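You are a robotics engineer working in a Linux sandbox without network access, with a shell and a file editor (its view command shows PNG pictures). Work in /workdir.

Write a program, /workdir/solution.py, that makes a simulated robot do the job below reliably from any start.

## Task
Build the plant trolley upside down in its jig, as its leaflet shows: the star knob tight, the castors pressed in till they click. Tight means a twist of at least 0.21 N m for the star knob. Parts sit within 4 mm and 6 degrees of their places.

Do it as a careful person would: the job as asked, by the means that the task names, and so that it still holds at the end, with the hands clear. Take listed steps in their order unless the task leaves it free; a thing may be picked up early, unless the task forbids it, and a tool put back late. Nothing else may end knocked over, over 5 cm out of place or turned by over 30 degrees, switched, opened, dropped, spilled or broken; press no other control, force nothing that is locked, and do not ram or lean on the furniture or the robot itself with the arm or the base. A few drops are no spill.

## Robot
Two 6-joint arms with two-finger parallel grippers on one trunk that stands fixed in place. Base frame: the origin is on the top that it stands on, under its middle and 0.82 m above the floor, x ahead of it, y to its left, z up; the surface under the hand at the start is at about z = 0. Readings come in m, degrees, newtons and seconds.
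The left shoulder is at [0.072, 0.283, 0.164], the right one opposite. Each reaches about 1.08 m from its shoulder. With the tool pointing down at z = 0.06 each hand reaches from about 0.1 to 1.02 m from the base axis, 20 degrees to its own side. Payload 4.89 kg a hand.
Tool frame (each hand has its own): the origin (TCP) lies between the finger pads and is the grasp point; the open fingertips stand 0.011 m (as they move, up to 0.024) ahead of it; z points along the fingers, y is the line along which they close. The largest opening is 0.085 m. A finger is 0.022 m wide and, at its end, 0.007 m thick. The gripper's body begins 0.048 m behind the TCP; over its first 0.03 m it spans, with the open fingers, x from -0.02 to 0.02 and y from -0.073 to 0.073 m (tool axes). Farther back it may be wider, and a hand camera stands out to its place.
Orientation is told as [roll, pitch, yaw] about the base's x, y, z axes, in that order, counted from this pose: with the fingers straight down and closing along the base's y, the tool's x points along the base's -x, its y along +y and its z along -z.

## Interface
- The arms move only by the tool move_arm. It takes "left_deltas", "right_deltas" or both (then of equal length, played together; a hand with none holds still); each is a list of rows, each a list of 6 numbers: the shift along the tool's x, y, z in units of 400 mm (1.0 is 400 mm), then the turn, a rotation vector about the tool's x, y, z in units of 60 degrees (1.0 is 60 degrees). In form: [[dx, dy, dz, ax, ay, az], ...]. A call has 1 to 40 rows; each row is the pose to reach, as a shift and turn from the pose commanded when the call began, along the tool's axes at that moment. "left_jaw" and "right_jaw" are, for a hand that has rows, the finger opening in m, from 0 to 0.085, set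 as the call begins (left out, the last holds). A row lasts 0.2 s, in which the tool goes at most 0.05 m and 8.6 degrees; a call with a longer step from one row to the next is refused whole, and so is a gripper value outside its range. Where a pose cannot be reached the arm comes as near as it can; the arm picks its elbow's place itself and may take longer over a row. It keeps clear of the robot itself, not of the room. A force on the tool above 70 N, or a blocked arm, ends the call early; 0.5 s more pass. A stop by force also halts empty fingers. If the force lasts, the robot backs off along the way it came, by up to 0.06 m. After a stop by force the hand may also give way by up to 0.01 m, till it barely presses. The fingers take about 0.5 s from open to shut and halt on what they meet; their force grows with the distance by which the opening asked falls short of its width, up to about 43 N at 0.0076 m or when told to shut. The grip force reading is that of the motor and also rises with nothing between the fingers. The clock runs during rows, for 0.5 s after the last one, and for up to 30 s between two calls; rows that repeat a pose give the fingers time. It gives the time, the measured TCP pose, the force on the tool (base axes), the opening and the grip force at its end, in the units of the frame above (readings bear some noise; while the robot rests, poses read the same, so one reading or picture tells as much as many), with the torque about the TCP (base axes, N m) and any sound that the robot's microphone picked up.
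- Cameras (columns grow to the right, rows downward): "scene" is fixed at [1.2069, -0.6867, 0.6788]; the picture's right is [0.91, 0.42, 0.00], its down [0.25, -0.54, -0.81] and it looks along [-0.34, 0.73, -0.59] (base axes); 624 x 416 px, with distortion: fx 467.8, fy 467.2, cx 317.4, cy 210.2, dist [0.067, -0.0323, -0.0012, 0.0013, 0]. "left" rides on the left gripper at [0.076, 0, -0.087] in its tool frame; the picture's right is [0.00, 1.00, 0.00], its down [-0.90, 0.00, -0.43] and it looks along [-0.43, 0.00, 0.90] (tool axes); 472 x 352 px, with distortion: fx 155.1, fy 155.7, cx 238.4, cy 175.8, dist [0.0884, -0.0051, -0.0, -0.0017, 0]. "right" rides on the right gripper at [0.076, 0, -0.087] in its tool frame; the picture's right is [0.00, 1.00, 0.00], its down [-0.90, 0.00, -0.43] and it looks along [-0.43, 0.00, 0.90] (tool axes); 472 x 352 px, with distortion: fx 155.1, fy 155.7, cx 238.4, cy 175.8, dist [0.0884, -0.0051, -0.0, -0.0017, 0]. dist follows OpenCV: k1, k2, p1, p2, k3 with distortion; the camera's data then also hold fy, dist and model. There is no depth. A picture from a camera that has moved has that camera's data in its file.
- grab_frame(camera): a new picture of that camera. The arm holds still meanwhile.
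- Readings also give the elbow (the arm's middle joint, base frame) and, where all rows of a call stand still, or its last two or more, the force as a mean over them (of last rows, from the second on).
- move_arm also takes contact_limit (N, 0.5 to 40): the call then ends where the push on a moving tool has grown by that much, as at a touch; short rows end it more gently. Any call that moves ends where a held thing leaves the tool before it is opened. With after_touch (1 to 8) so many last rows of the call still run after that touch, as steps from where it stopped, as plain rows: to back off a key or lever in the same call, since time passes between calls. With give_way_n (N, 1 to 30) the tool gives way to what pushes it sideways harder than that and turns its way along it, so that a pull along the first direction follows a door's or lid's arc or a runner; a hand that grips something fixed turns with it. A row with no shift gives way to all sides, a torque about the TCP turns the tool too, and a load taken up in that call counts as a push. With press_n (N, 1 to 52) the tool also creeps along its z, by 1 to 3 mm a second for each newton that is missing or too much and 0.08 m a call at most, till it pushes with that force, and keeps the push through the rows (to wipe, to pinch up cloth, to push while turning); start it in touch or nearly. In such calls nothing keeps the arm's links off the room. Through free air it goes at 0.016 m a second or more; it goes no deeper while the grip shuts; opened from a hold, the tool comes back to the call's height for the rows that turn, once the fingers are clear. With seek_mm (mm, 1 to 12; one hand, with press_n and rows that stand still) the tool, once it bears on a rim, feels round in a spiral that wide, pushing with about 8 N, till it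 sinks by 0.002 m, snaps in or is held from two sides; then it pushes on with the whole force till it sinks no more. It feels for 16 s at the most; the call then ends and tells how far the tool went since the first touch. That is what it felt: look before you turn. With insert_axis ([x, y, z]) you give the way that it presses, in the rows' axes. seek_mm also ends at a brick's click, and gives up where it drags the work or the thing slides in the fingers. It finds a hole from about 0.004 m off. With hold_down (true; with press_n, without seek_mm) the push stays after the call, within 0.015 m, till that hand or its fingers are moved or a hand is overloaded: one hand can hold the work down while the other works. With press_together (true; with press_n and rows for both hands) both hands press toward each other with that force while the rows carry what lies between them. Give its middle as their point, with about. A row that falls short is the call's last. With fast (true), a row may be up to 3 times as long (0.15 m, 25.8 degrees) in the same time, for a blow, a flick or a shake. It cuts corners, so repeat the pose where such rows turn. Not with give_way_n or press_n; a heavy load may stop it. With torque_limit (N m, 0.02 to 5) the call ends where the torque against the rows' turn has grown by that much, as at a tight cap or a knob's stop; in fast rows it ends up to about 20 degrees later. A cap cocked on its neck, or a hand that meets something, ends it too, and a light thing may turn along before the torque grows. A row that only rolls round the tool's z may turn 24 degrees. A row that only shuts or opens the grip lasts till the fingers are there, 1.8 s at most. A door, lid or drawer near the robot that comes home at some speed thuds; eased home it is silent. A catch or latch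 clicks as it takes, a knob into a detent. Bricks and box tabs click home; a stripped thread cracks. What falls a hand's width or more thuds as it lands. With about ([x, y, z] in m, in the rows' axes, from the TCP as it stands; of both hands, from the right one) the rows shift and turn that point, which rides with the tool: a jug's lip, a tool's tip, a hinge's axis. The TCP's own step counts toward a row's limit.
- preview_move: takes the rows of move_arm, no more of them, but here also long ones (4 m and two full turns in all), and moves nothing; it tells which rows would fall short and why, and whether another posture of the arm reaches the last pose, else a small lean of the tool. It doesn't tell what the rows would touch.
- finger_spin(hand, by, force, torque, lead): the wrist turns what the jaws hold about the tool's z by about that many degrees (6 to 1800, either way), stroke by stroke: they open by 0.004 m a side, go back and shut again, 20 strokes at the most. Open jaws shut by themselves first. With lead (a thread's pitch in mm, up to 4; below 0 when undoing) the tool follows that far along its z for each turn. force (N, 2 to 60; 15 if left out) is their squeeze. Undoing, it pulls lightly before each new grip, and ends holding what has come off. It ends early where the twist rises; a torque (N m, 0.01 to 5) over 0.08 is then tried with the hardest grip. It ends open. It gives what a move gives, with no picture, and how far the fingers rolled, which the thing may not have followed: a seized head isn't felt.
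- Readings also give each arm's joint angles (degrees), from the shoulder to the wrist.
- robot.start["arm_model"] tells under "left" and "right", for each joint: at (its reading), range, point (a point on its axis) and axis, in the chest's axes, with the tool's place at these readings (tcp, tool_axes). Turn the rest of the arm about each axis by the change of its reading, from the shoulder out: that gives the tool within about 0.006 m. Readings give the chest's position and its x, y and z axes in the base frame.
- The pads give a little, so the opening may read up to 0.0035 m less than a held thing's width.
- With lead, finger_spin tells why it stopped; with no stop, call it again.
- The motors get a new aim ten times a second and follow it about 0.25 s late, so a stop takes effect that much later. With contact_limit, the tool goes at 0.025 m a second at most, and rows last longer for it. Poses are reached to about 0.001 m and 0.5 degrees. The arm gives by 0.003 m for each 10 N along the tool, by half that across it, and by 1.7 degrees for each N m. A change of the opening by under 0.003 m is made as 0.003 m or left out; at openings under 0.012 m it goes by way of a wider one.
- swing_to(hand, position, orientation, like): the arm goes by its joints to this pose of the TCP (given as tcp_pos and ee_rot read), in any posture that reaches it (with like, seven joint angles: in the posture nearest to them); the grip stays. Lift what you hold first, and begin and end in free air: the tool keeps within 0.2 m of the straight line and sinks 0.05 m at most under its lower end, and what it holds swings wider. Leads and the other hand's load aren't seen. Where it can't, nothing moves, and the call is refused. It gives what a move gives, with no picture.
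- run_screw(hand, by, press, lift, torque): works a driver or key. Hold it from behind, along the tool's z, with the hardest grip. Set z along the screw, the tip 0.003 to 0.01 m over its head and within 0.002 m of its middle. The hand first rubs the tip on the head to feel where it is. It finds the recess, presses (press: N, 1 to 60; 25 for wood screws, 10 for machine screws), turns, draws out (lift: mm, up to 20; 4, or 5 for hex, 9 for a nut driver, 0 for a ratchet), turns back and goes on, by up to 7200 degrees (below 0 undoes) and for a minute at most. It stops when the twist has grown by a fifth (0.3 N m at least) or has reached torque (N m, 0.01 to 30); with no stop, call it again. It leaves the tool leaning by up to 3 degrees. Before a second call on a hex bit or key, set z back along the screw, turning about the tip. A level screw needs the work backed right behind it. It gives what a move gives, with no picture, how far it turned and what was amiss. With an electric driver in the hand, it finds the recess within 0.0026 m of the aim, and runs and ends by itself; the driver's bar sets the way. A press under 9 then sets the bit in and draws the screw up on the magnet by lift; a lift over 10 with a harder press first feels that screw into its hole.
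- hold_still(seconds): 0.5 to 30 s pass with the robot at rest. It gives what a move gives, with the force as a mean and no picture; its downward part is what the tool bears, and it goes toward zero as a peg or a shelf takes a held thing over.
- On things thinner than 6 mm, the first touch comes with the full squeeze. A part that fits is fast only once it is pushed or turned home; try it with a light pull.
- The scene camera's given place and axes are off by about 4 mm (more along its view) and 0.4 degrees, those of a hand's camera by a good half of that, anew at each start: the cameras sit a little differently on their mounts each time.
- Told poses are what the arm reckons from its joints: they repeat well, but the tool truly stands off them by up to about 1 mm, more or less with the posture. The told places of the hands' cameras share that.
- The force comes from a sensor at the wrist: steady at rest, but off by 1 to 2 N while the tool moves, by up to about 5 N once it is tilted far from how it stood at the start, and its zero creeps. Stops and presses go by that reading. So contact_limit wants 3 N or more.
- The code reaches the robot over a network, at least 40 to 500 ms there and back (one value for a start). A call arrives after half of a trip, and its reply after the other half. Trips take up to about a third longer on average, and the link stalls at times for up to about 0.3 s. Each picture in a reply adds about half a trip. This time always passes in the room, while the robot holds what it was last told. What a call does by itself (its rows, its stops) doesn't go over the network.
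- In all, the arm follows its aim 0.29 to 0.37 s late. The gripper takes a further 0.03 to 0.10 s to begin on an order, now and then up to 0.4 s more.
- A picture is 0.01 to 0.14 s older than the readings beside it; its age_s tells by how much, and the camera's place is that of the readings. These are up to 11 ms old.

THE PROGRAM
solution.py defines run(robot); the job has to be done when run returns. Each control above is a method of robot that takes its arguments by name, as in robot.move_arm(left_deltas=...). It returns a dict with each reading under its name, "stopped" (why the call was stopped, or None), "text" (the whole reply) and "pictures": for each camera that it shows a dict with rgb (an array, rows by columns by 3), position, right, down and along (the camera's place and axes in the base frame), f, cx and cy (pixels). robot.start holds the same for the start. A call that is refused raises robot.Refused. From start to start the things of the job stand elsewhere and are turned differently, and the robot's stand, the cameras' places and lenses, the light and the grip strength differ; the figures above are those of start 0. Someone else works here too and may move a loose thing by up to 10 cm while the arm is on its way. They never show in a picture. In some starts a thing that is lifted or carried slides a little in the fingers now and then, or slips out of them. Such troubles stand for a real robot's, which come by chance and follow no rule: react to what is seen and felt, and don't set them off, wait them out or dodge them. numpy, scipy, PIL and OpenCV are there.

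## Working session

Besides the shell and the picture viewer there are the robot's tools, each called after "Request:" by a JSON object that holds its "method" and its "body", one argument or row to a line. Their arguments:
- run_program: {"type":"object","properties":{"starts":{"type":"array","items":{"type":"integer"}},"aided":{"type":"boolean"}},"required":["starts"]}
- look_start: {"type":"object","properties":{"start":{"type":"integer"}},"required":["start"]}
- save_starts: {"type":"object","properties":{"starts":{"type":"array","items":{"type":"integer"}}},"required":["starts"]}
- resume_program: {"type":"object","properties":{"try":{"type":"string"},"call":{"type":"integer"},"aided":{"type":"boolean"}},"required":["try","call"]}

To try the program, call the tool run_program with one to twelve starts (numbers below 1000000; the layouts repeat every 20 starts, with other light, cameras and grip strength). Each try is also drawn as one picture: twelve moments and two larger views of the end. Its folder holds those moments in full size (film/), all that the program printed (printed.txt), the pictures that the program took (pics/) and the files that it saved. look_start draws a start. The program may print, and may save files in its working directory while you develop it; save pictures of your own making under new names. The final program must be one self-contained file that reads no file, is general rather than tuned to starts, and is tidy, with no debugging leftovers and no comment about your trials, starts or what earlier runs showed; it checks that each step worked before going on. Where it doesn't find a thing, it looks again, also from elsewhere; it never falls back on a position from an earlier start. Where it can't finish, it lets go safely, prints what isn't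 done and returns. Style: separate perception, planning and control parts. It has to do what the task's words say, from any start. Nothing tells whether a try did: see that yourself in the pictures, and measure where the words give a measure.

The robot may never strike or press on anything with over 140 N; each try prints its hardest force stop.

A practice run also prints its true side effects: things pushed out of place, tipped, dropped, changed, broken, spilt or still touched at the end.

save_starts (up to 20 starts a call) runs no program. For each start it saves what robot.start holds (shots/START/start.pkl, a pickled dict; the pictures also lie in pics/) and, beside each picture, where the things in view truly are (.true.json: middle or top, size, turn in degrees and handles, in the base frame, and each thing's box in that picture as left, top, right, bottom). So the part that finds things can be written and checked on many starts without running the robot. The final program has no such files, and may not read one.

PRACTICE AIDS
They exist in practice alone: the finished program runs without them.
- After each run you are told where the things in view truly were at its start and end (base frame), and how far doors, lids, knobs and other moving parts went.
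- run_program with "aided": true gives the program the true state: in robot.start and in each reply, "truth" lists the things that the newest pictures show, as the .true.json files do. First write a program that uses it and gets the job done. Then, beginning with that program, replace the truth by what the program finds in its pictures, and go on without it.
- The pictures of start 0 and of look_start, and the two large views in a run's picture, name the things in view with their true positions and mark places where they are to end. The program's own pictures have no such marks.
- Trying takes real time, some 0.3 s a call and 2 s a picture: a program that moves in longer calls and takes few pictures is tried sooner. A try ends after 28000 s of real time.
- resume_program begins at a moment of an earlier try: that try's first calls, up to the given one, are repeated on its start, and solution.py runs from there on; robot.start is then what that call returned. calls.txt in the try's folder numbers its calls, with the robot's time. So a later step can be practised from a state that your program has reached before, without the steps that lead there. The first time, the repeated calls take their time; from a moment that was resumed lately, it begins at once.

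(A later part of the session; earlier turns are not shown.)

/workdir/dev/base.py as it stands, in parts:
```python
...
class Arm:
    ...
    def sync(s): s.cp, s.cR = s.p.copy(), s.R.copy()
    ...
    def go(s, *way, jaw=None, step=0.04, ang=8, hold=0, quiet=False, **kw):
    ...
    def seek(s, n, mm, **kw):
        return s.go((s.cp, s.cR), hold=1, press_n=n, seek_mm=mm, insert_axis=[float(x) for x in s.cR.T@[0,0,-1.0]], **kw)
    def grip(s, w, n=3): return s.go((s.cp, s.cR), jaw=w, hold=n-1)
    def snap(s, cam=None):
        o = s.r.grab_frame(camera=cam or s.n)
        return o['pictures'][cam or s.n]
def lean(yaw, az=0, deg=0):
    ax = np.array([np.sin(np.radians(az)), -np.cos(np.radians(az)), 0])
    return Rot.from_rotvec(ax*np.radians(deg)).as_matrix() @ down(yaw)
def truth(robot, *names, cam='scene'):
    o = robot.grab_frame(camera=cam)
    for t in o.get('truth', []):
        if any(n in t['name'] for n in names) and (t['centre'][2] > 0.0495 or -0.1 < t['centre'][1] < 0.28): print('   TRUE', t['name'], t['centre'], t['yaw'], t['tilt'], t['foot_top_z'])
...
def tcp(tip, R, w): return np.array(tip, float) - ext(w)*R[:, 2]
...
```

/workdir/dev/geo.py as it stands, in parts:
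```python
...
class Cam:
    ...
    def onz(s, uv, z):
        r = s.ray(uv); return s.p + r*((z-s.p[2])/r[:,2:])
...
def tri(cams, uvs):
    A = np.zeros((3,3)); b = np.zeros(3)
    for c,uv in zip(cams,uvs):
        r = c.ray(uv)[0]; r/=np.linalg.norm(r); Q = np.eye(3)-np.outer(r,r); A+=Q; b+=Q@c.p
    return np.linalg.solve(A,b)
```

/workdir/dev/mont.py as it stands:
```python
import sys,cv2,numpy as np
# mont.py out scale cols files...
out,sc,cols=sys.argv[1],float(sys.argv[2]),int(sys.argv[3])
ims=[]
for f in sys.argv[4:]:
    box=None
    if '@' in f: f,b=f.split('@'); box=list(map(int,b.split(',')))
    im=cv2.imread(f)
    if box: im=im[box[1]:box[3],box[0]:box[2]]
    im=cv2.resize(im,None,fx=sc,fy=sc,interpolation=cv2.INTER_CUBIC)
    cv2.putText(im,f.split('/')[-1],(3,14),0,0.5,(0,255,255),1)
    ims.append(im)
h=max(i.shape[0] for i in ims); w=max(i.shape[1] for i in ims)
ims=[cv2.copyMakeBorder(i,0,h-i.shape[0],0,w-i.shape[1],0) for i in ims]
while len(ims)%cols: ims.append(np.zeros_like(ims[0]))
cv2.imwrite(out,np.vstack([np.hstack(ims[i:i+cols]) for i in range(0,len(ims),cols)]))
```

```bash
cd /workdir; cut -c1-260 runs/008_start0/printed.txt | head -42;  ls runs/008_start0/pics/*t.png | xargs -n1 basename| tr '\n' ' '
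```

```text
left t=231.0 p [0.85   0.3487 0.1998] err [ 0.  -1.3 -0.2] rot [0.1, 0.0, -0.1] F [ 0.3  0.2 -0.1] T [-0.04  0.04  0.01] w 0.0485 g 0.1  
right t=234.3 p [ 0.818  -0.2067  0.0403] err [0.  0.3 0.1] rot [0.1, 0.1, 0.1] F [ 0.2 -0.2  0.5] T [0.06 0.04 0.01] w 0.0656 g 0.1  
right t=235.6 p [ 0.818  -0.2067  0.0405] err [0.  0.3 0.3] rot [0.1, 0.1, 0.1] F [0.3 0.  0.7] T [0.03 0.04 0.03] w 0.0656 g 0.1  
right t=236.9 p [ 0.8182 -0.2076  0.0405] err [ 0.2 -0.6  0.3] rot [-0.4, -0.2, -0.4] F [0.  0.  0.9] T [0.01 0.01 0.01] w 0.0656 g 0.1  
right t=238.5 p [ 0.8183 -0.2075  0.0407] err [ 0.3 -0.5  0.5] rot [-0.4, -0.2, -0.3] F [-0.4 -0.5  3.3] T [ 0.04 -0.05  0.01] w 0.0508 g 43.2  
right t=243.9 p [0.7349 0.0879 0.0674] err [ 0.9 -0.5 -1.8] rot [-0.1, 0.0, 0.6] F [0.2 0.3 0.5] T [0.   0.03 0.03] w 0.0508 g 42.6  
right t=245.2 p [0.7343 0.0888 0.0693] err [0.3 0.4 0.1] rot [-0.1, 0.0, 1.1] F [ 0.2 -0.1  0.3] T [0.02 0.04 0.02] w 0.0508 g 42.1  
right t=246.5 p [0.7337 0.0885 0.0692] err [-0.3  0.1 -0. ] rot [-0.1, 0.0, 1.1] F [0.3 0.  0.5] T [0.01 0.05 0.02] w 0.0508 g 42.8  
   TRUE end guard [0.731, 0.088, 0.05] -179.0 0 [0.04, 0.059]
right t=248.6 p [0.7336 0.0884 0.0644] err [-0.4  0.   0. ] rot [-0.1, 0.0, 1.1] F [0.3 0.  1.9] T [0.01 0.05 0.01] w 0.0508 g 42.8 STOP stopped in row 4 (right hand): the force on the tool changed 
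right t=252.3 p [0.7342 0.0888 0.0497] err [0. 0. 0.] rot [-0.4, -0.1, 1.0] F [ 0.3 -0.2  1.4] T [0.04 0.05 0.02] w 0.0508 g 43.1 STOP stopped in row 2 (right hand): it sank and bears again, or i ['the right tool went since the first touch: [0.0005, 0.0004, -0
   TRUE end guard [0.732, 0.089, 0.03] -179.0 0 [0.021, 0.039]
right t=254.6 p [0.7378 0.089  0.0495] err [-0.   0.1 -0.2] rot [-0.4, -0.1, 1.0] F [-0.3  0.7  0.8] T [-0.05  0.06  0.  ] w 0.0508 g 42.7 STOP stopped in row 6 (right hand): the force on the tool changed 
right t=256.3 p [0.7378 0.089  0.0495] err [-0.   0.1 -0.2] rot [-0.4, -0.1, 1.0] F [0.  0.3 0.7] T [-0.03  0.01  0.02] w 0.066 g 0.2  
   TRUE end guard [0.735, 0.089, 0.03] -179.0 0 [0.021, 0.039]
right t=263.4 p [ 0.8198 -0.2967  0.04  ] err [-0.2  0.3 -0.2] rot [0.0, -0.2, 89.8] F [0.5 0.  0.3] T [0.01 0.08 0.04] w 0.066 g 0.1  
right t=264.6 p [ 0.8198 -0.2969  0.0401] err [-0.2  0.1 -0.1] rot [-0.3, 0.2, 90.3] F [0.3 0.2 0.4] T [-0.02  0.04  0.02] w 0.066 g 0.1  
right t=265.9 p [ 0.8199 -0.2969  0.0399] err [-0.1  0.1 -0.3] rot [0.4, 0.0, 89.8] F [ 0.3 -0.1  1. ] T [0.02 0.06 0.01] w 0.066 g 0.1  
right t=267.6 p [ 0.8199 -0.2969  0.0403] err [-0.1  0.1  0.1] rot [0.4, -0.1, 89.8] F [ 0.3 -0.3  1. ] T [0.07 0.1  0.01] w 0.0508 g 42.5  
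right t=272.8 p [ 0.857  -0.0315  0.0696] err [ 0.5 -0.5  0.4] rot [0.4, 0.0, 89.8] F [0.2 0.2 0.6] T [0.   0.05 0.02] w 0.0508 g 42.5  
right t=274.0 p [ 0.8565 -0.0307  0.0682] err [ 0.   0.3 -1. ] rot [0.0, -0.3, 90.3] F [ 0.5 -0.5  0.7] T [0.08 0.08 0.03] w 0.0508 g 42.9  
right t=275.3 p [ 0.8569 -0.0314  0.0692] err [ 0.4 -0.4 -0. ] rot [-0.3, 0.2, 89.8] F [ 0.8 -0.3  0.2] T [0.06 0.11 0.02] w 0.0508 g 42.3  
   TRUE end guard [0.857, -0.034, 0.05] -90.0 1 [0.04, 0.059]
   TRUE end guard [0.735, 0.089, 0.03] -179.0 0 [0.021, 0.039]
right t=277.4 p [ 0.8568 -0.0315  0.0646] err [ 0.3 -0.5  0. ] rot [-0.2, 0.2, 89.8] F [ 0.8 -0.4  1.1] T [0.09 0.1  0.02] w 0.0508 g 42.9 STOP stopped in row 5 (right hand): the force on the tool changed 
right t=282.9 p [ 0.8548 -0.0325  0.0494] err [0. 0. 0.] rot [0.4, 0.0, 89.9] F [0.3 0.  0.8] T [0.02 0.05 0.02] w 0.0508 g 42.8 STOP stopped in row 2 (right hand): it sank and bears again, or i ['the right tool went since the first touch: [-0.0021, -0.0008, -
   TRUE end guard [0.855, -0.035, 0.03] -90.0 0 [0.021, 0.039]
   TRUE end guard [0.735, 0.09, 0.03] -179.0 0 [0.021, 0.039]
right t=285.8 p [ 0.8547 -0.0267  0.0495] err [-0.1  0.   0.1] rot [0.4, 0.1, 89.9] F [ 0.2 -1.4  1. ] T [0.06 0.04 0.04] w 0.0508 g 42.4 STOP stopped in row 8 (right hand): the force on the tool changed 
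right t=287.4 p [ 0.8547 -0.0267  0.0495] err [-0.1  0.   0.1] rot [0.4, 0.1, 89.9] F [ 0.4 -0.3  0.5] T [0.07 0.07 0.  ] w 0.066 g 0.0  
   TRUE end guard [0.855, -0.029, 0.03] -90.0 0 [0.021, 0.039]
   TRUE end guard [0.735, 0.09, 0.03] -179.0 0 [0.021, 0.039]
right t=293.0 p [ 0.7795 -0.2496  0.2002] err [-0.5  0.4  0.2] rot [0.0, 0.0, 0.1] F [0.3 0.1 0.7] T [0.01 0.08 0.02] w 0.066 g 0.0  
left t=297.2 p [0.9529 0.306  0.0583] err [-0.8  1.  -1. ] rot [0.2, -2.8, -0.1] F [0.5 0.3 0. ] T [-0.05  0.07  0.01] w 0.0405 g 0.1  
left t=298.5 p [0.9533 0.305  0.0597] err [-0.4  0.   0.4] rot [-0.3, -3.1, -0.1] F [ 0.7  0.1 -0.4] T [-0.04  0.1   0.  ] w 0.0405 g 0.0  
left t=299.7 p [0.9548 0.3043 0.0597] err [ 1.1 -0.7  0.4] rot [0.2, -2.9, -0.1] F [0.2 0.  0.2] T [-0.01  0.04  0.  ] w 0.0405 g 0.1  
left t=301.4 p [0.9548 0.3043 0.0599] err [ 1.1 -0.7  0.6] rot [0.2, -2.9, -0.1] F [0.3 0.2 0.6] T [-0.03  0.05  0.01] w 0.0228 g 43.2  
left t=306.8 p [0.7395 0.0879 0.0885] err [ 0.8 -0.6 -0.8] rot [0.2, -2.9, -0.1] F [ 0.5  0.2 -0.2] T [-0.05  0.07  0.  ] w 0.0228 g 42.9  
left t=308.1 p [0.7394 0.0879 0.0896] err [ 0.7 -0.6  0.3] rot [0.2, -2.9, -0.1] F [ 0.3  0.2 -0.6] T [-0.04  0.05  0.01] w 0.0228 g 42.7  
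left t=309.4 p [0.7383 0.0887 0.0893] err [-0.4  0.2  0. ] rot [-0.3, -3.1, 0.4] F [-0.2  0.  -0.2] T [-0.01 -0.01  0.01] w 0.0228 g 42.8  
   TRUE castor socket [0.739, 0.089, 0.057] 90.0 1 [0.043, 0.07]
left t=313.1 p [0.7382 0.0891 0.0644] err [-0.5  0.6  0. ] rot [-0.3, -3.1, 0.4] F [ 0.6 -0.4  0.1] T [0.03 0.09 0.01] w 0.0228 g 42.7 STOP stopped in row 9 (left hand): the force on the tool changed  
069_left.png 089_right.png 109_right.png 123_left.png 131_left.png 
```

```bash
cd /workdir; tail -1 runs/008_start0/calls.txt; cat > dev/e6.py <<'EOF'
u = lambda a: np.array([np.cos(np.radians(a)), np.sin(np.radians(a)), 0])
def run(robot):
    st = robot.start
    L, R = Arm(robot, 'left', st), Arm(robot, 'right', st)
    Q = lean(90, -90, -2)
    g = tcp([0.755, 0.352, 0.052], Q, 0.038)
    L.go((L.cp+0.05*Z, L.cR), (g+0.07*Z, Q), jaw=0.06, quiet=True)
    L.snap()
    L.go((g, Q), step=0.02, hold=1)
    L.grip(0.0)
    L.go((g+0.06*Z, Q), step=0.02, quiet=True)
    L.snap(); truth(robot, 'twin')
    Q = lean(155)
    t = tcp(np.array([0.739, 0.091, 0.052+0.030])+0.011*u(155), Q, 0.038)
    L.go((t+0.04*Z, Q), quiet=True); L.go((t+0.005*Z, Q), hold=1)
    L.snap(); truth(robot, 'twin')
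    L.go((L.cp-0.03*Z, L.cR), step=0.003, contact_limit=6)
    L.snap(); truth(robot, 'twin')
    for i in range(14):
        o = L.go((L.cp-0.0015*Z, L.cR), hold=1)
        if L.f[2] > 50 or o['stopped']: break
    L.snap(); truth(robot, 'twin', 'socket')
    L.sync()
    L.grip(0.06)
    L.go((L.cp+0.05*Z, L.cR))
    L.snap(); truth(robot, 'twin', 'socket')
EOF
cat dev/base.py dev/e6.py > solution.py
```

```text
113 323.9 s grab_frame
```

Request:
{"method": "resume_program", "body": {
  "try": "008_start0",
  "call": 113,
  "aided": true
}}

```text
start 0: the program ran to its end; ended at 365 s after 34 calls; force stops 0; side effects: none; picture: runs/009_start0/film.png
truly, at the start (base frame, m): cross beam middle [0.855, -0.125, 0.024], turned 180.0 degrees; wide washer middle [0.95, 0.2, 0.026], turned 90.0 degrees; end guard middle [0.926, -0.295, 0.021], turned 180.0 degrees; castor socket middle [0.955, 0.305, 0.027], turned 90.0 degrees; end guard middle [0.93, -0.204, 0.021], turned 90.0 degrees; castor socket middle [0.955, 0.365, 0.027], turned 90.0 degrees; end guard middle [0.82, -0.299, 0.021], turned -90.0 degrees; castor socket middle [0.955, 0.425, 0.027], turned 90.0 degrees; end guard middle [0.816, -0.207, 0.021], turned 180.0 degrees; castor socket middle [0.955, 0.485, 0.027], turned 90.0 degrees; star knob middle [0.76, 0.2, 0.023], turned 90.0 degrees; twin castor middle [0.755, 0.354, 0.049], turned 90.0 degrees; twin castor middle [0.755, 0.469, 0.049], turned 90.0 degrees; twin castor middle [0.84, 0.354, 0.049], turned 90.0 degrees; twin castor middle [0.84, 0.469, 0.049], turned 90.0 degrees; pencil middle [0.425, -0.14, 0.004], turned -95.0 degrees
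truly, at the end (base frame, m): cross beam middle [0.855, 0.091, 0.024], turned 180.0 degrees; wide washer middle [0.855, 0.091, 0.037], turned 98.0 degrees; end guard middle [0.926, -0.295, 0.021], turned 180.0 degrees; castor socket middle [0.738, 0.091, 0.032], turned 89.0 degrees; end guard middle [0.93, -0.204, 0.021], turned 90.0 degrees; castor socket middle [0.955, 0.365, 0.027], turned 90.0 degrees; end guard middle [0.855, -0.029, 0.03], turned -90.0 degrees; castor socket middle [0.955, 0.425, 0.027], turned 90.0 degrees; end guard middle [0.735, 0.091, 0.03], turned 179.0 degrees; castor socket middle [0.955, 0.485, 0.027], turned 90.0 degrees; star knob middle [0.855, 0.09, 0.049], turned 81.0 degrees; twin castor middle [0.699, 0.109, 0.041], turned -5.0 degrees; twin castor middle [0.756, 0.469, 0.049], turned 90.0 degrees; twin castor middle [0.84, 0.354, 0.049], turned 90.0 degrees; twin castor middle [0.84, 0.469, 0.049], turned 90.0 degrees; trolley leaflet middle [0.585, 0.082, 0.133], turned 90.0 degrees
truly, parts that move: island left top drawer slides from 0 (shut) to 351 (open) mm: 0 at the start, 0 to 0 on the way, 0 at the end
=342.6 p [0.7298 0.0956 0.1032] err [ 0.8 -0.   1.5] rot [-0.1, 0.3, 155.0] F [0.  0.2 2.6] T [-0.03  0.02  0.02] w 0.0381 g 43.0  
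left t=343.9 p [0.7299 0.0955 0.1031] err [ 0.9 -0.1  2.9] rot [-0.1, 0.4, 155.0] F [-1.1  0.1  6.5] T [ 0.01 -0.02  0.02] w 0.0381 g 42.0  
left t=345.2 p [0.7301 0.0955 0.103 ] err [ 1.1 -0.1  4.3] rot [-0.1, 0.4, 155.0] F [-1.4  0.5  8.6] T [-0.02  0.01  0.02] w 0.0381 g 43.1  
left t=346.4 p [0.73   0.0957 0.1029] err [1.  0.1 5.7] rot [0.0, 0.7, 154.9] F [-1.3 -0.8 11.9] T [-0.05 -0.03  0.01] w 0.0381 g 42.7  
left t=347.7 p [0.7303 0.0956 0.1029] err [ 1.3 -0.   7.2] rot [-0.2, 0.6, 155.0] F [-2.6  0.6 14.6] T [0.   0.01 0.03] w 0.0381 g 43.0  
left t=349.0 p [0.7299 0.0956 0.1028] err [ 0.9 -0.   8.6] rot [-0.2, 0.9, 154.9] F [-1.6  0.1 17. ] T [-0.04 -0.11  0.02] w 0.0381 g 43.0  
left t=350.2 p [0.7303 0.0954 0.1025] err [ 1.3 -0.2  9.8] rot [-0.2, 0.7, 154.9] F [-3.9  1.  19.9] T [-0.02 -0.02  0.01] w 0.0381 g 42.9  
left t=351.5 p [0.73   0.0954 0.1025] err [ 1.  -0.2 11.3] rot [-0.2, 1.0, 154.9] F [-2.8  0.5 21.1] T [-0.05 -0.11  0.01] w 0.0381 g 42.8  
left t=352.8 p [0.7303 0.0954 0.1024] err [ 1.3 -0.2 12.7] rot [-0.1, 0.9, 154.9] F [-5.   0.  25.2] T [-0.07 -0.02 -0.01] w 0.0381 g 42.0  
left t=354.1 p [0.7302 0.0952 0.1023] err [ 1.2 -0.4 14.1] rot [-0.2, 1.1, 154.9] F [-4.4  0.7 26.8] T [-0.07 -0.05  0.  ] w 0.0381 g 42.2  
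left t=355.3 p [0.7305 0.0951 0.1023] err [ 1.5 -0.5 15.6] rot [-0.1, 1.0, 154.9] F [-6.8  0.9 31. ] T [-0.14  0.02 -0.02] w 0.0381 g 43.2  
left t=356.6 p [0.7304 0.0946 0.1024] err [ 1.4 -1.  17.2] rot [-0.2, 1.2, 154.9] F [-6.2  1.2 32.6] T [-0.07  0.    0.  ] w 0.0381 g 42.8  
left t=357.9 p [0.7304 0.0948 0.102 ] err [ 1.4 -0.8 18.3] rot [0.1, 1.2, 154.8] F [-8.7  0.1 36.1] T [-0.17  0.06 -0.03] w 0.0381 g 43.1  
left t=359.1 p [0.7301 0.0949 0.1014] err [ 1.1 -0.7 19.2] rot [0.0, 1.0, 154.9] F [-11.1   1.7  38.5] T [-0.11  0.12 -0.02] w 0.0381 g 42.6  
   TRUE castor socket [0.74, 0.09, 0.032] 90.0 3 [0.018, 0.045]
   TRUE twin castor [0.729, 0.096, 0.076] 155.0 7 [0.04, 0.112]
left t=362.4 p [0.7294 0.0952 0.1016] err [-0.7  0.3  0.2] rot [0.0, 0.9, 154.9] F [ 0.5  0.  -0.2] T [-0.02  0.06  0.01] w 0.0609 g 0.0  
left t=363.7 p [0.7301 0.0954 0.132 ] err [  0.    0.5 -19.4] rot [0.0, 0.3, 154.9] F [ 0.3 -0.1 -0.2] T [ 0.01  0.05 -0.01] w 0.0609 g 0.0  
   TRUE castor socket [0.738, 0.091, 0.032] 89.0 0 [0.019, 0.045]
   TRUE twin castor [0.699, 0.109, 0.041] -5.0 119 [0.005, 0.077]
```

```bash
cd /workdir; cut -c1-260 runs/009_start0/printed.txt | head -14;  P=runs/009_start0/pics; python3 dev/mont.py pics/a.png 4 3 $(for k in $P/*left.png; do echo $k@170,125,310,245; done | tail -6)
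```

```text
left t=330.0 p [0.7566 0.3505 0.0751] err [ 1.6 -0.7  0.2] rot [-0.1, -2.0, 89.7] F [ 0.5  0.  -0.1] T [-0.02  0.08  0.03] w 0.0609 g 0.0  
left t=331.8 p [0.7558 0.3509 0.075 ] err [ 0.8 -0.3  0.1] rot [0.1, -2.0, 89.6] F [-2.2 -0.3 -0.1] T [-0.01  0.16  0.  ] w 0.0384 g 43.0  
   TRUE twin castor [0.757, 0.354, 0.109] 89.0 2 [0.075, 0.143]
left t=338.0 p [0.7291 0.0954 0.1098] err [ 0.1 -0.2 -0.1] rot [-0.1, 0.3, 155.0] F [-0.2  0.6 -0.5] T [-0.08 -0.04  0.02] w 0.0381 g 42.7  
   TRUE twin castor [0.728, 0.097, 0.084] 154.0 4 [0.049, 0.119]
left t=340.6 p [0.7298 0.0956 0.1032] err [ 0.8 -0.   0. ] rot [-0.1, 0.3, 155.0] F [ 0.4 -0.2  1. ] T [0.01 0.03 0.02] w 0.0381 g 42.5 STOP stopped in row 5 (left hand): the force on the tool changed  
   TRUE twin castor [0.729, 0.097, 0.077] 154.0 4 [0.042, 0.112]
left t=342.6 p [0.7298 0.0956 0.1032] err [ 0.8 -0.   1.5] rot [-0.1, 0.3, 155.0] F [0.  0.2 2.6] T [-0.03  0.02  0.02] w 0.0381 g 43.0  
left t=343.9 p [0.7299 0.0955 0.1031] err [ 0.9 -0.1  2.9] rot [-0.1, 0.4, 155.0] F [-1.1  0.1  6.5] T [ 0.01 -0.02  0.02] w 0.0381 g 42.0  
left t=345.2 p [0.7301 0.0955 0.103 ] err [ 1.1 -0.1  4.3] rot [-0.1, 0.4, 155.0] F [-1.4  0.5  8.6] T [-0.02  0.01  0.02] w 0.0381 g 43.1  
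left t=346.4 p [0.73   0.0957 0.1029] err [1.  0.1 5.7] rot [0.0, 0.7, 154.9] F [-1.3 -0.8 11.9] T [-0.05 -0.03  0.01] w 0.0381 g 42.7  
left t=347.7 p [0.7303 0.0956 0.1029] err [ 1.3 -0.   7.2] rot [-0.2, 0.6, 155.0] F [-2.6  0.6 14.6] T [0.   0.01 0.03] w 0.0381 g 43.0  
left t=349.0 p [0.7299 0.0956 0.1028] err [ 0.9 -0.   8.6] rot [-0.2, 0.9, 154.9] F [-1.6  0.1 17. ] T [-0.04 -0.11  0.02] w 0.0381 g 43.0  
left t=350.2 p [0.7303 0.0954 0.1025] err [ 1.3 -0.2  9.8] rot [-0.2, 0.7, 154.9] F [-3.9  1.  19.9] T [-0.02 -0.02  0.01] w 0.0381 g 42.9  
```

View /workdir/pics/a.png

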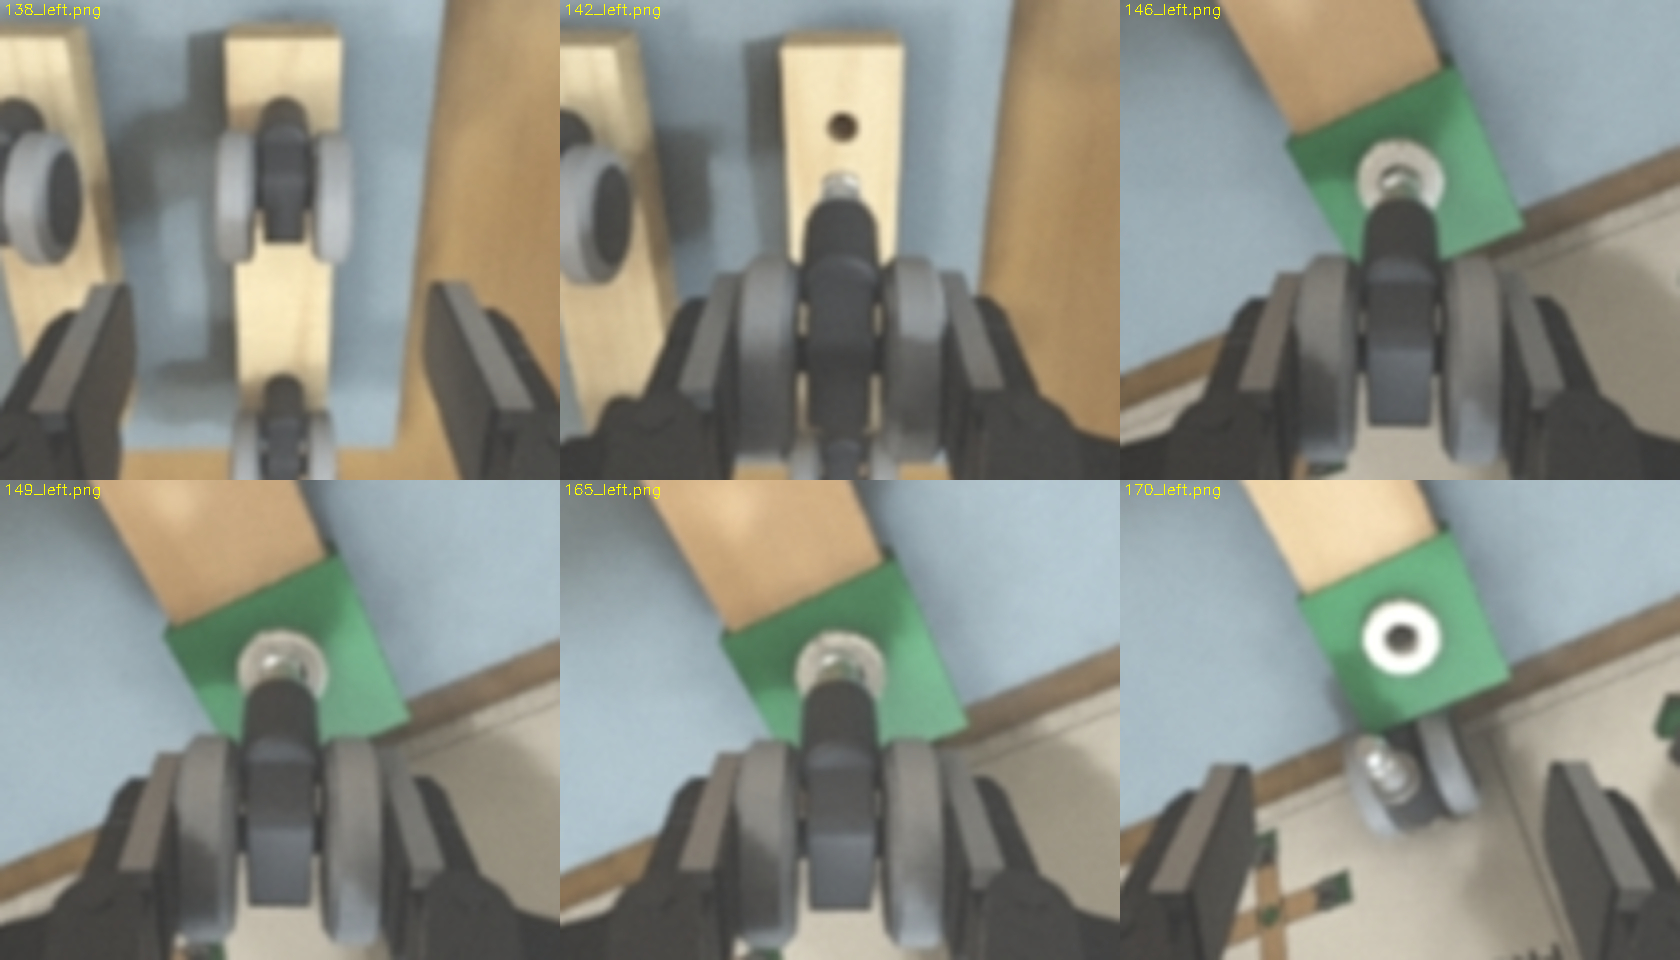

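```bash
cd /workdir; cat > dev/e6.py <<'EOF'
u = lambda a: np.array([np.cos(np.radians(a)), np.sin(np.radians(a)), 0])
def run(robot):
    st = robot.start
    L, R = Arm(robot, 'left', st), Arm(robot, 'right', st)
    Q = lean(90, -90, 2)
    g = tcp([0.755, 0.350, 0.052], Q, 0.038)
    L.go((L.cp+0.05*Z, L.cR), (g+0.07*Z, Q), jaw=0.06, quiet=True)
    L.go((g, Q), step=0.02, hold=1)
    L.grip(0.0)
    L.go((g+0.06*Z, Q), step=0.02, quiet=True)
    L.snap(); truth(robot, 'twin')
    Q = lean(155)
    t = tcp(np.array([0.739, 0.091, 0.052+0.030])+0.010*u(155), Q, 0.038)
    L.go((t+0.04*Z, Q), quiet=True); L.go((t+0.005*Z, Q), hold=1)
    L.snap(); truth(robot, 'twin')
    L.go((L.cp-0.03*Z, L.cR), step=0.003, contact_limit=6)
    L.snap(); truth(robot, 'twin')
    if L.p[2] > 0.098: L.seek(8, 4)
    L.snap(); truth(robot, 'twin')
    for i in range(14):
        o = L.go((L.cp-0.002*Z, L.cR), hold=1)
        if L.f[2] > 50 or o['stopped']: break
    L.snap(); truth(robot, 'twin', 'socket')
    L.go((L.p, L.cR))
    L.grip(0.06)
    L.go((L.cp+0.05*Z, L.cR))
    L.snap(); truth(robot, 'twin', 'socket')
EOF
cat dev/base.py dev/e6.py > solution.py
```

```text
(no output)
```

Request:
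{"method": "resume_program", "body": {
  "try": "008_start0",
  "call": 113,
  "aided": true
}}

```text
start 0: the program ran to its end; ended at 368 s after 36 calls; force stops 0; side effects: none; picture: runs/010_start0/film.png
truly, at the start (base frame, m): cross beam middle [0.855, -0.125, 0.024], turned 180.0 degrees; wide washer middle [0.95, 0.2, 0.026], turned 90.0 degrees; end guard middle [0.926, -0.295, 0.021], turned 180.0 degrees; castor socket middle [0.955, 0.305, 0.027], turned 90.0 degrees; end guard middle [0.93, -0.204, 0.021], turned 90.0 degrees; castor socket middle [0.955, 0.365, 0.027], turned 90.0 degrees; end guard middle [0.82, -0.299, 0.021], turned -90.0 degrees; castor socket middle [0.955, 0.425, 0.027], turned 90.0 degrees; end guard middle [0.816, -0.207, 0.021], turned 180.0 degrees; castor socket middle [0.955, 0.485, 0.027], turned 90.0 degrees; star knob middle [0.76, 0.2, 0.023], turned 90.0 degrees; twin castor middle [0.755, 0.354, 0.049], turned 90.0 degrees; twin castor middle [0.755, 0.469, 0.049], turned 90.0 degrees; twin castor middle [0.84, 0.354, 0.049], turned 90.0 degrees; twin castor middle [0.84, 0.469, 0.049], turned 90.0 degrees; pencil middle [0.425, -0.14, 0.004], turned -95.0 degrees
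truly, at the end (base frame, m): cross beam middle [0.855, 0.09, 0.024], turned -180.0 degrees; wide washer middle [0.855, 0.091, 0.037], turned 98.0 degrees; end guard middle [0.926, -0.295, 0.021], turned 180.0 degrees; castor socket middle [0.74, 0.09, 0.032], turned 91.0 degrees; end guard middle [0.93, -0.204, 0.021], turned 90.0 degrees; castor socket middle [0.955, 0.365, 0.027], turned 90.0 degrees; end guard middle [0.856, -0.029, 0.03], turned -90.0 degrees; castor socket middle [0.955, 0.425, 0.027], turned 90.0 degrees; end guard middle [0.736, 0.09, 0.03], turned -180.0 degrees; castor socket middle [0.955, 0.485, 0.027], turned 90.0 degrees; star knob middle [0.856, 0.09, 0.049], turned 81.0 degrees; twin castor middle [0.727, 0.096, 0.059], turned 155.0 degrees; twin castor middle [0.756, 0.469, 0.049], turned 90.0 degrees; twin castor middle [0.841, 0.354, 0.049], turned 90.0 degrees; twin castor middle [0.841, 0.469, 0.049], turned 90.0 degrees; trolley leaflet middle [0.586, 0.082, 0.133], turned 90.0 degrees
56] err [ 1.  -0.9  3.6] rot [-0.1, 0.7, 154.8] F [-2.7  1.   7.4] T [-0.05 -0.13  0.  ] w 0.0381 g 42.8  
left t=347.6 p [0.7311 0.094  0.0852] err [ 1.2 -1.2  5.2] rot [-0.2, 0.8, 154.8] F [-4.   1.  11.5] T [ 0.02 -0.15  0.  ] w 0.0381 g 43.3  
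left t=348.9 p [0.7311 0.0939 0.085 ] err [ 1.2 -1.3  7. ] rot [-0.2, 0.8, 154.8] F [-4.8  1.1 13.5] T [ 0.04 -0.15  0.  ] w 0.0381 g 42.8  
left t=350.2 p [0.7311 0.0939 0.0849] err [ 1.2 -1.3  8.9] rot [-0.2, 0.8, 154.8] F [-5.6  2.  17.6] T [-0.03 -0.09  0.  ] w 0.0381 g 42.6  
left t=351.5 p [0.7312 0.0939 0.0848] err [ 1.3 -1.3 10.8] rot [-0.1, 0.8, 154.8] F [-6.8  2.4 21.8] T [-0.02 -0.03  0.  ] w 0.0381 g 42.7  
left t=352.8 p [0.7303 0.094  0.084 ] err [ 0.4 -1.2 12. ] rot [-0.1, 0.9, 154.7] F [-7.7  3.1 24.1] T [-0.08 -0.03 -0.05] w 0.0381 g 43.2  ['heard: snap']
left t=354.0 p [0.7303 0.094  0.084 ] err [ 0.4 -1.2 14. ] rot [-0.1, 0.9, 154.7] F [-8.6  3.8 28.3] T [-0.11  0.05 -0.05] w 0.0381 g 42.6  
left t=355.3 p [0.7304 0.094  0.084 ] err [ 0.5 -1.2 16. ] rot [-0.1, 0.8, 154.7] F [-9.9  3.8 32.3] T [-0.05  0.08 -0.05] w 0.0381 g 43.1  
left t=356.6 p [0.7304 0.0939 0.0839] err [ 0.5 -1.3 17.9] rot [0.0, 0.8, 154.7] F [-10.7   4.2  36.2] T [-0.05  0.18 -0.07] w 0.0381 g 42.8  
left t=357.9 p [0.7304 0.0939 0.0839] err [ 0.5 -1.3 19.9] rot [0.0, 0.8, 154.7] F [-11.6   4.9  39.9] T [-0.09  0.26 -0.08] w 0.0381 g 42.7  
left t=359.1 p [0.7306 0.094  0.0829] err [ 0.7 -1.2 20.9] rot [0.0, 0.7, 154.6] F [-12.    4.7  42.5] T [-0.07  0.29 -0.13] w 0.0381 g 43.1  
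left t=360.4 p [0.7311 0.0938 0.0816] err [ 1.2 -1.4 21.6] rot [0.0, 0.7, 154.6] F [-11.    4.   42.3] T [ 0.    0.32 -0.11] w 0.0381 g 42.4  
left t=361.7 p [0.7317 0.0937 0.0799] err [ 1.8 -1.5 21.9] rot [0.0, 0.8, 154.6] F [-10.7   1.7  43.4] T [ 0.    0.28 -0.1 ] w 0.0381 g 42.4  
   TRUE castor socket [0.74, 0.09, 0.032] 90.0 0 [0.019, 0.045]
   TRUE twin castor [0.728, 0.096, 0.059] 155.0 0 [0.025, 0.092]
left t=363.6 p [0.7316 0.0933 0.08  ] err [-0.1 -0.4  0.1] rot [0.0, 0.7, 154.7] F [-1.   1.4 -0.8] T [-0.13 -0.12 -0.06] w 0.0381 g 43.0  
left t=365.7 p [0.7316 0.0932 0.08  ] err [-0.1 -0.5  0.1] rot [0.0, 0.7, 154.7] F [ 0.2  0.3 -0.2] T [-0.05  0.04  0.01] w 0.0609 g 0.0  
left t=366.9 p [0.7328 0.0929 0.1298] err [ 1.1 -0.8 -0.1] rot [0.0, 0.2, 154.7] F [ 0.4 -0.3 -0.9] T [ 0.04  0.05 -0.01] w 0.0609 g 0.1  
   TRUE castor socket [0.74, 0.09, 0.032] 91.0 0 [0.019, 0.045]
   TRUE twin castor [0.727, 0.096, 0.059] 155.0 0 [0.025, 0.092]
```

```bash
cd /workdir; cut -c1-300 runs/010_start0/printed.txt | head -18
```

```text
left t=330.4 p [0.7568 0.3502 0.0751] err [ 1.8 -0.6  0.2] rot [-0.1, 2.2, 89.6] F [ 0.1  0.1 -0.3] T [-0.04  0.01  0.01] w 0.0609 g 0.0  
left t=332.3 p [0.756  0.3499 0.0748] err [ 1.  -0.9 -0.1] rot [0.1, 2.2, 89.6] F [-1.8  0.  -0.2] T [-0.06  0.19 -0.02] w 0.0384 g 42.8  
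   TRUE twin castor [0.757, 0.354, 0.109] 89.0 1 [0.075, 0.143]
left t=338.5 p [0.7307 0.0943 0.1102] err [ 0.8 -0.9  0.3] rot [0.0, 0.3, 154.8] F [ 0.   0.1 -0.3] T [-0.03 -0.01  0.01] w 0.0381 g 42.7  
   TRUE twin castor [0.728, 0.096, 0.085] 154.0 2 [0.051, 0.119]
left t=342.2 p [0.7309 0.0943 0.086 ] err [ 1.  -0.9  0. ] rot [0.0, 0.4, 154.8] F [-0.3 -0.1  0.4] T [-0.02  0.03  0.  ] w 0.0381 g 42.6 STOP stopped in row 10 (left hand): the force on the tool changed 
   TRUE twin castor [0.728, 0.096, 0.061] 154.0 1 [0.027, 0.095]
   TRUE twin castor [0.728, 0.096, 0.061] 154.0 1 [0.027, 0.095]
left t=345.1 p [0.7309 0.0943 0.0858] err [ 1.  -0.9  1.8] rot [0.0, 0.5, 154.8] F [-1.3  0.2  3.3] T [-0.03 -0.09  0.01] w 0.0381 g 42.5  
left t=346.4 p [0.7309 0.0943 0.0856] err [ 1.  -0.9  3.6] rot [-0.1, 0.7, 154.8] F [-2.7  1.   7.4] T [-0.05 -0.13  0.  ] w 0.0381 g 42.8  
left t=347.6 p [0.7311 0.094  0.0852] err [ 1.2 -1.2  5.2] rot [-0.2, 0.8, 154.8] F [-4.   1.  11.5] T [ 0.02 -0.15  0.  ] w 0.0381 g 43.3  
left t=348.9 p [0.7311 0.0939 0.085 ] err [ 1.2 -1.3  7. ] rot [-0.2, 0.8, 154.8] F [-4.8  1.1 13.5] T [ 0.04 -0.15  0.  ] w 0.0381 g 42.8  
left t=350.2 p [0.7311 0.0939 0.0849] err [ 1.2 -1.3  8.9] rot [-0.2, 0.8, 154.8] F [-5.6  2.  17.6] T [-0.03 -0.09  0.  ] w 0.0381 g 42.6  
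left t=351.5 p [0.7312 0.0939 0.0848] err [ 1.3 -1.3 10.8] rot [-0.1, 0.8, 154.8] F [-6.8  2.4 21.8] T [-0.02 -0.03  0.  ] w 0.0381 g 42.7  
left t=352.8 p [0.7303 0.094  0.084 ] err [ 0.4 -1.2 12. ] rot [-0.1, 0.9, 154.7] F [-7.7  3.1 24.1] T [-0.08 -0.03 -0.05] w 0.0381 g 43.2  ['heard: snap']
left t=354.0 p [0.7303 0.094  0.084 ] err [ 0.4 -1.2 14. ] rot [-0.1, 0.9, 154.7] F [-8.6  3.8 28.3] T [-0.11  0.05 -0.05] w 0.0381 g 42.6  
left t=355.3 p [0.7304 0.094  0.084 ] err [ 0.5 -1.2 16. ] rot [-0.1, 0.8, 154.7] F [-9.9  3.8 32.3] T [-0.05  0.08 -0.05] w 0.0381 g 43.1  
left t=356.6 p [0.7304 0.0939 0.0839] err [ 0.5 -1.3 17.9] rot [0.0, 0.8, 154.7] F [-10.7   4.2  36.2] T [-0.05  0.18 -0.07] w 0.0381 g 42.8  
```

```bash
cd /workdir
cat > dev/t5.py <<'EOF'
import sys; sys.path.insert(0,'dev')
from geo import *
c0=np.load('dev/c0.npy')
P='runs/003_start0/pics/%03d_%s.png'
h=lambda u,v:((u+.5)/2-.5,(v+.5)/2-.5)
c6,c8,c10,c16,c21,c13,c18=[Cam(P%(k,'left'),c0) for k in (6,8,10,16,21,13,18)]
print('sock rack corner',tri([c8,c10],[h(1203-944,336),h(657,1068-704)]), tri([c8,c10],[h(1220-944,390),h(645,1124-704)]))
print('castor rack', tri([c6,c16],[h(312,166),h(399,52)]), tri([c6,c16],[h(327,242),h(528,52)]))
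print('stop', tri([c10,c16],[h(596,783-704),h(645,289)]), tri([c10,c16],[h(576,916-704),h(740,288)]))
print('side', tri([c10,c18],[h(268,716-704),h(1354-944,225)]))
print('board',c6.onz(h(706,79),0.012),c8.onz(h(1614-944,425),0.012))
r=Cam(P%(32,'right'));print(r.onz([h(155,853-704),h(884,851-704)],0.012))
EOF
python3 dev/t5.py
python3 dev/mont.py pics/a.png 7 3 runs/004_start0/pics/066_right.png@200,150,260,200 runs/003_start0/pics/008_left.png@120,0,210,75 runs/003_start0/pics/008_left.png@310,0,400,75 runs/003_start0/pics/023_left.png@0,0,90,75 runs/003_start0/pics/013_left.png@350,30,440,105 runs/003_start0/pics/010_left.png@320,170,410,245
```

```text
sock rack corner [0.93922245 0.28323171 0.02817563] [0.97020574 0.28382909 0.02971232]
castor rack [0.73595374 0.31292202 0.03450075] [0.77273332 0.31257763 0.03628083]
stop [0.83455539 0.24031259 0.01648577] [0.87438664 0.23991998 0.0168203 ]
side [0.81872582 0.13367832 0.01289343]
board [[0.70017499 0.51734499 0.012     ]] [[1.00930605 0.51859203 0.012     ]]
[[ 1.00443597 -0.34162783  0.012     ]
 [ 0.70329803 -0.34011823  0.012     ]]
```

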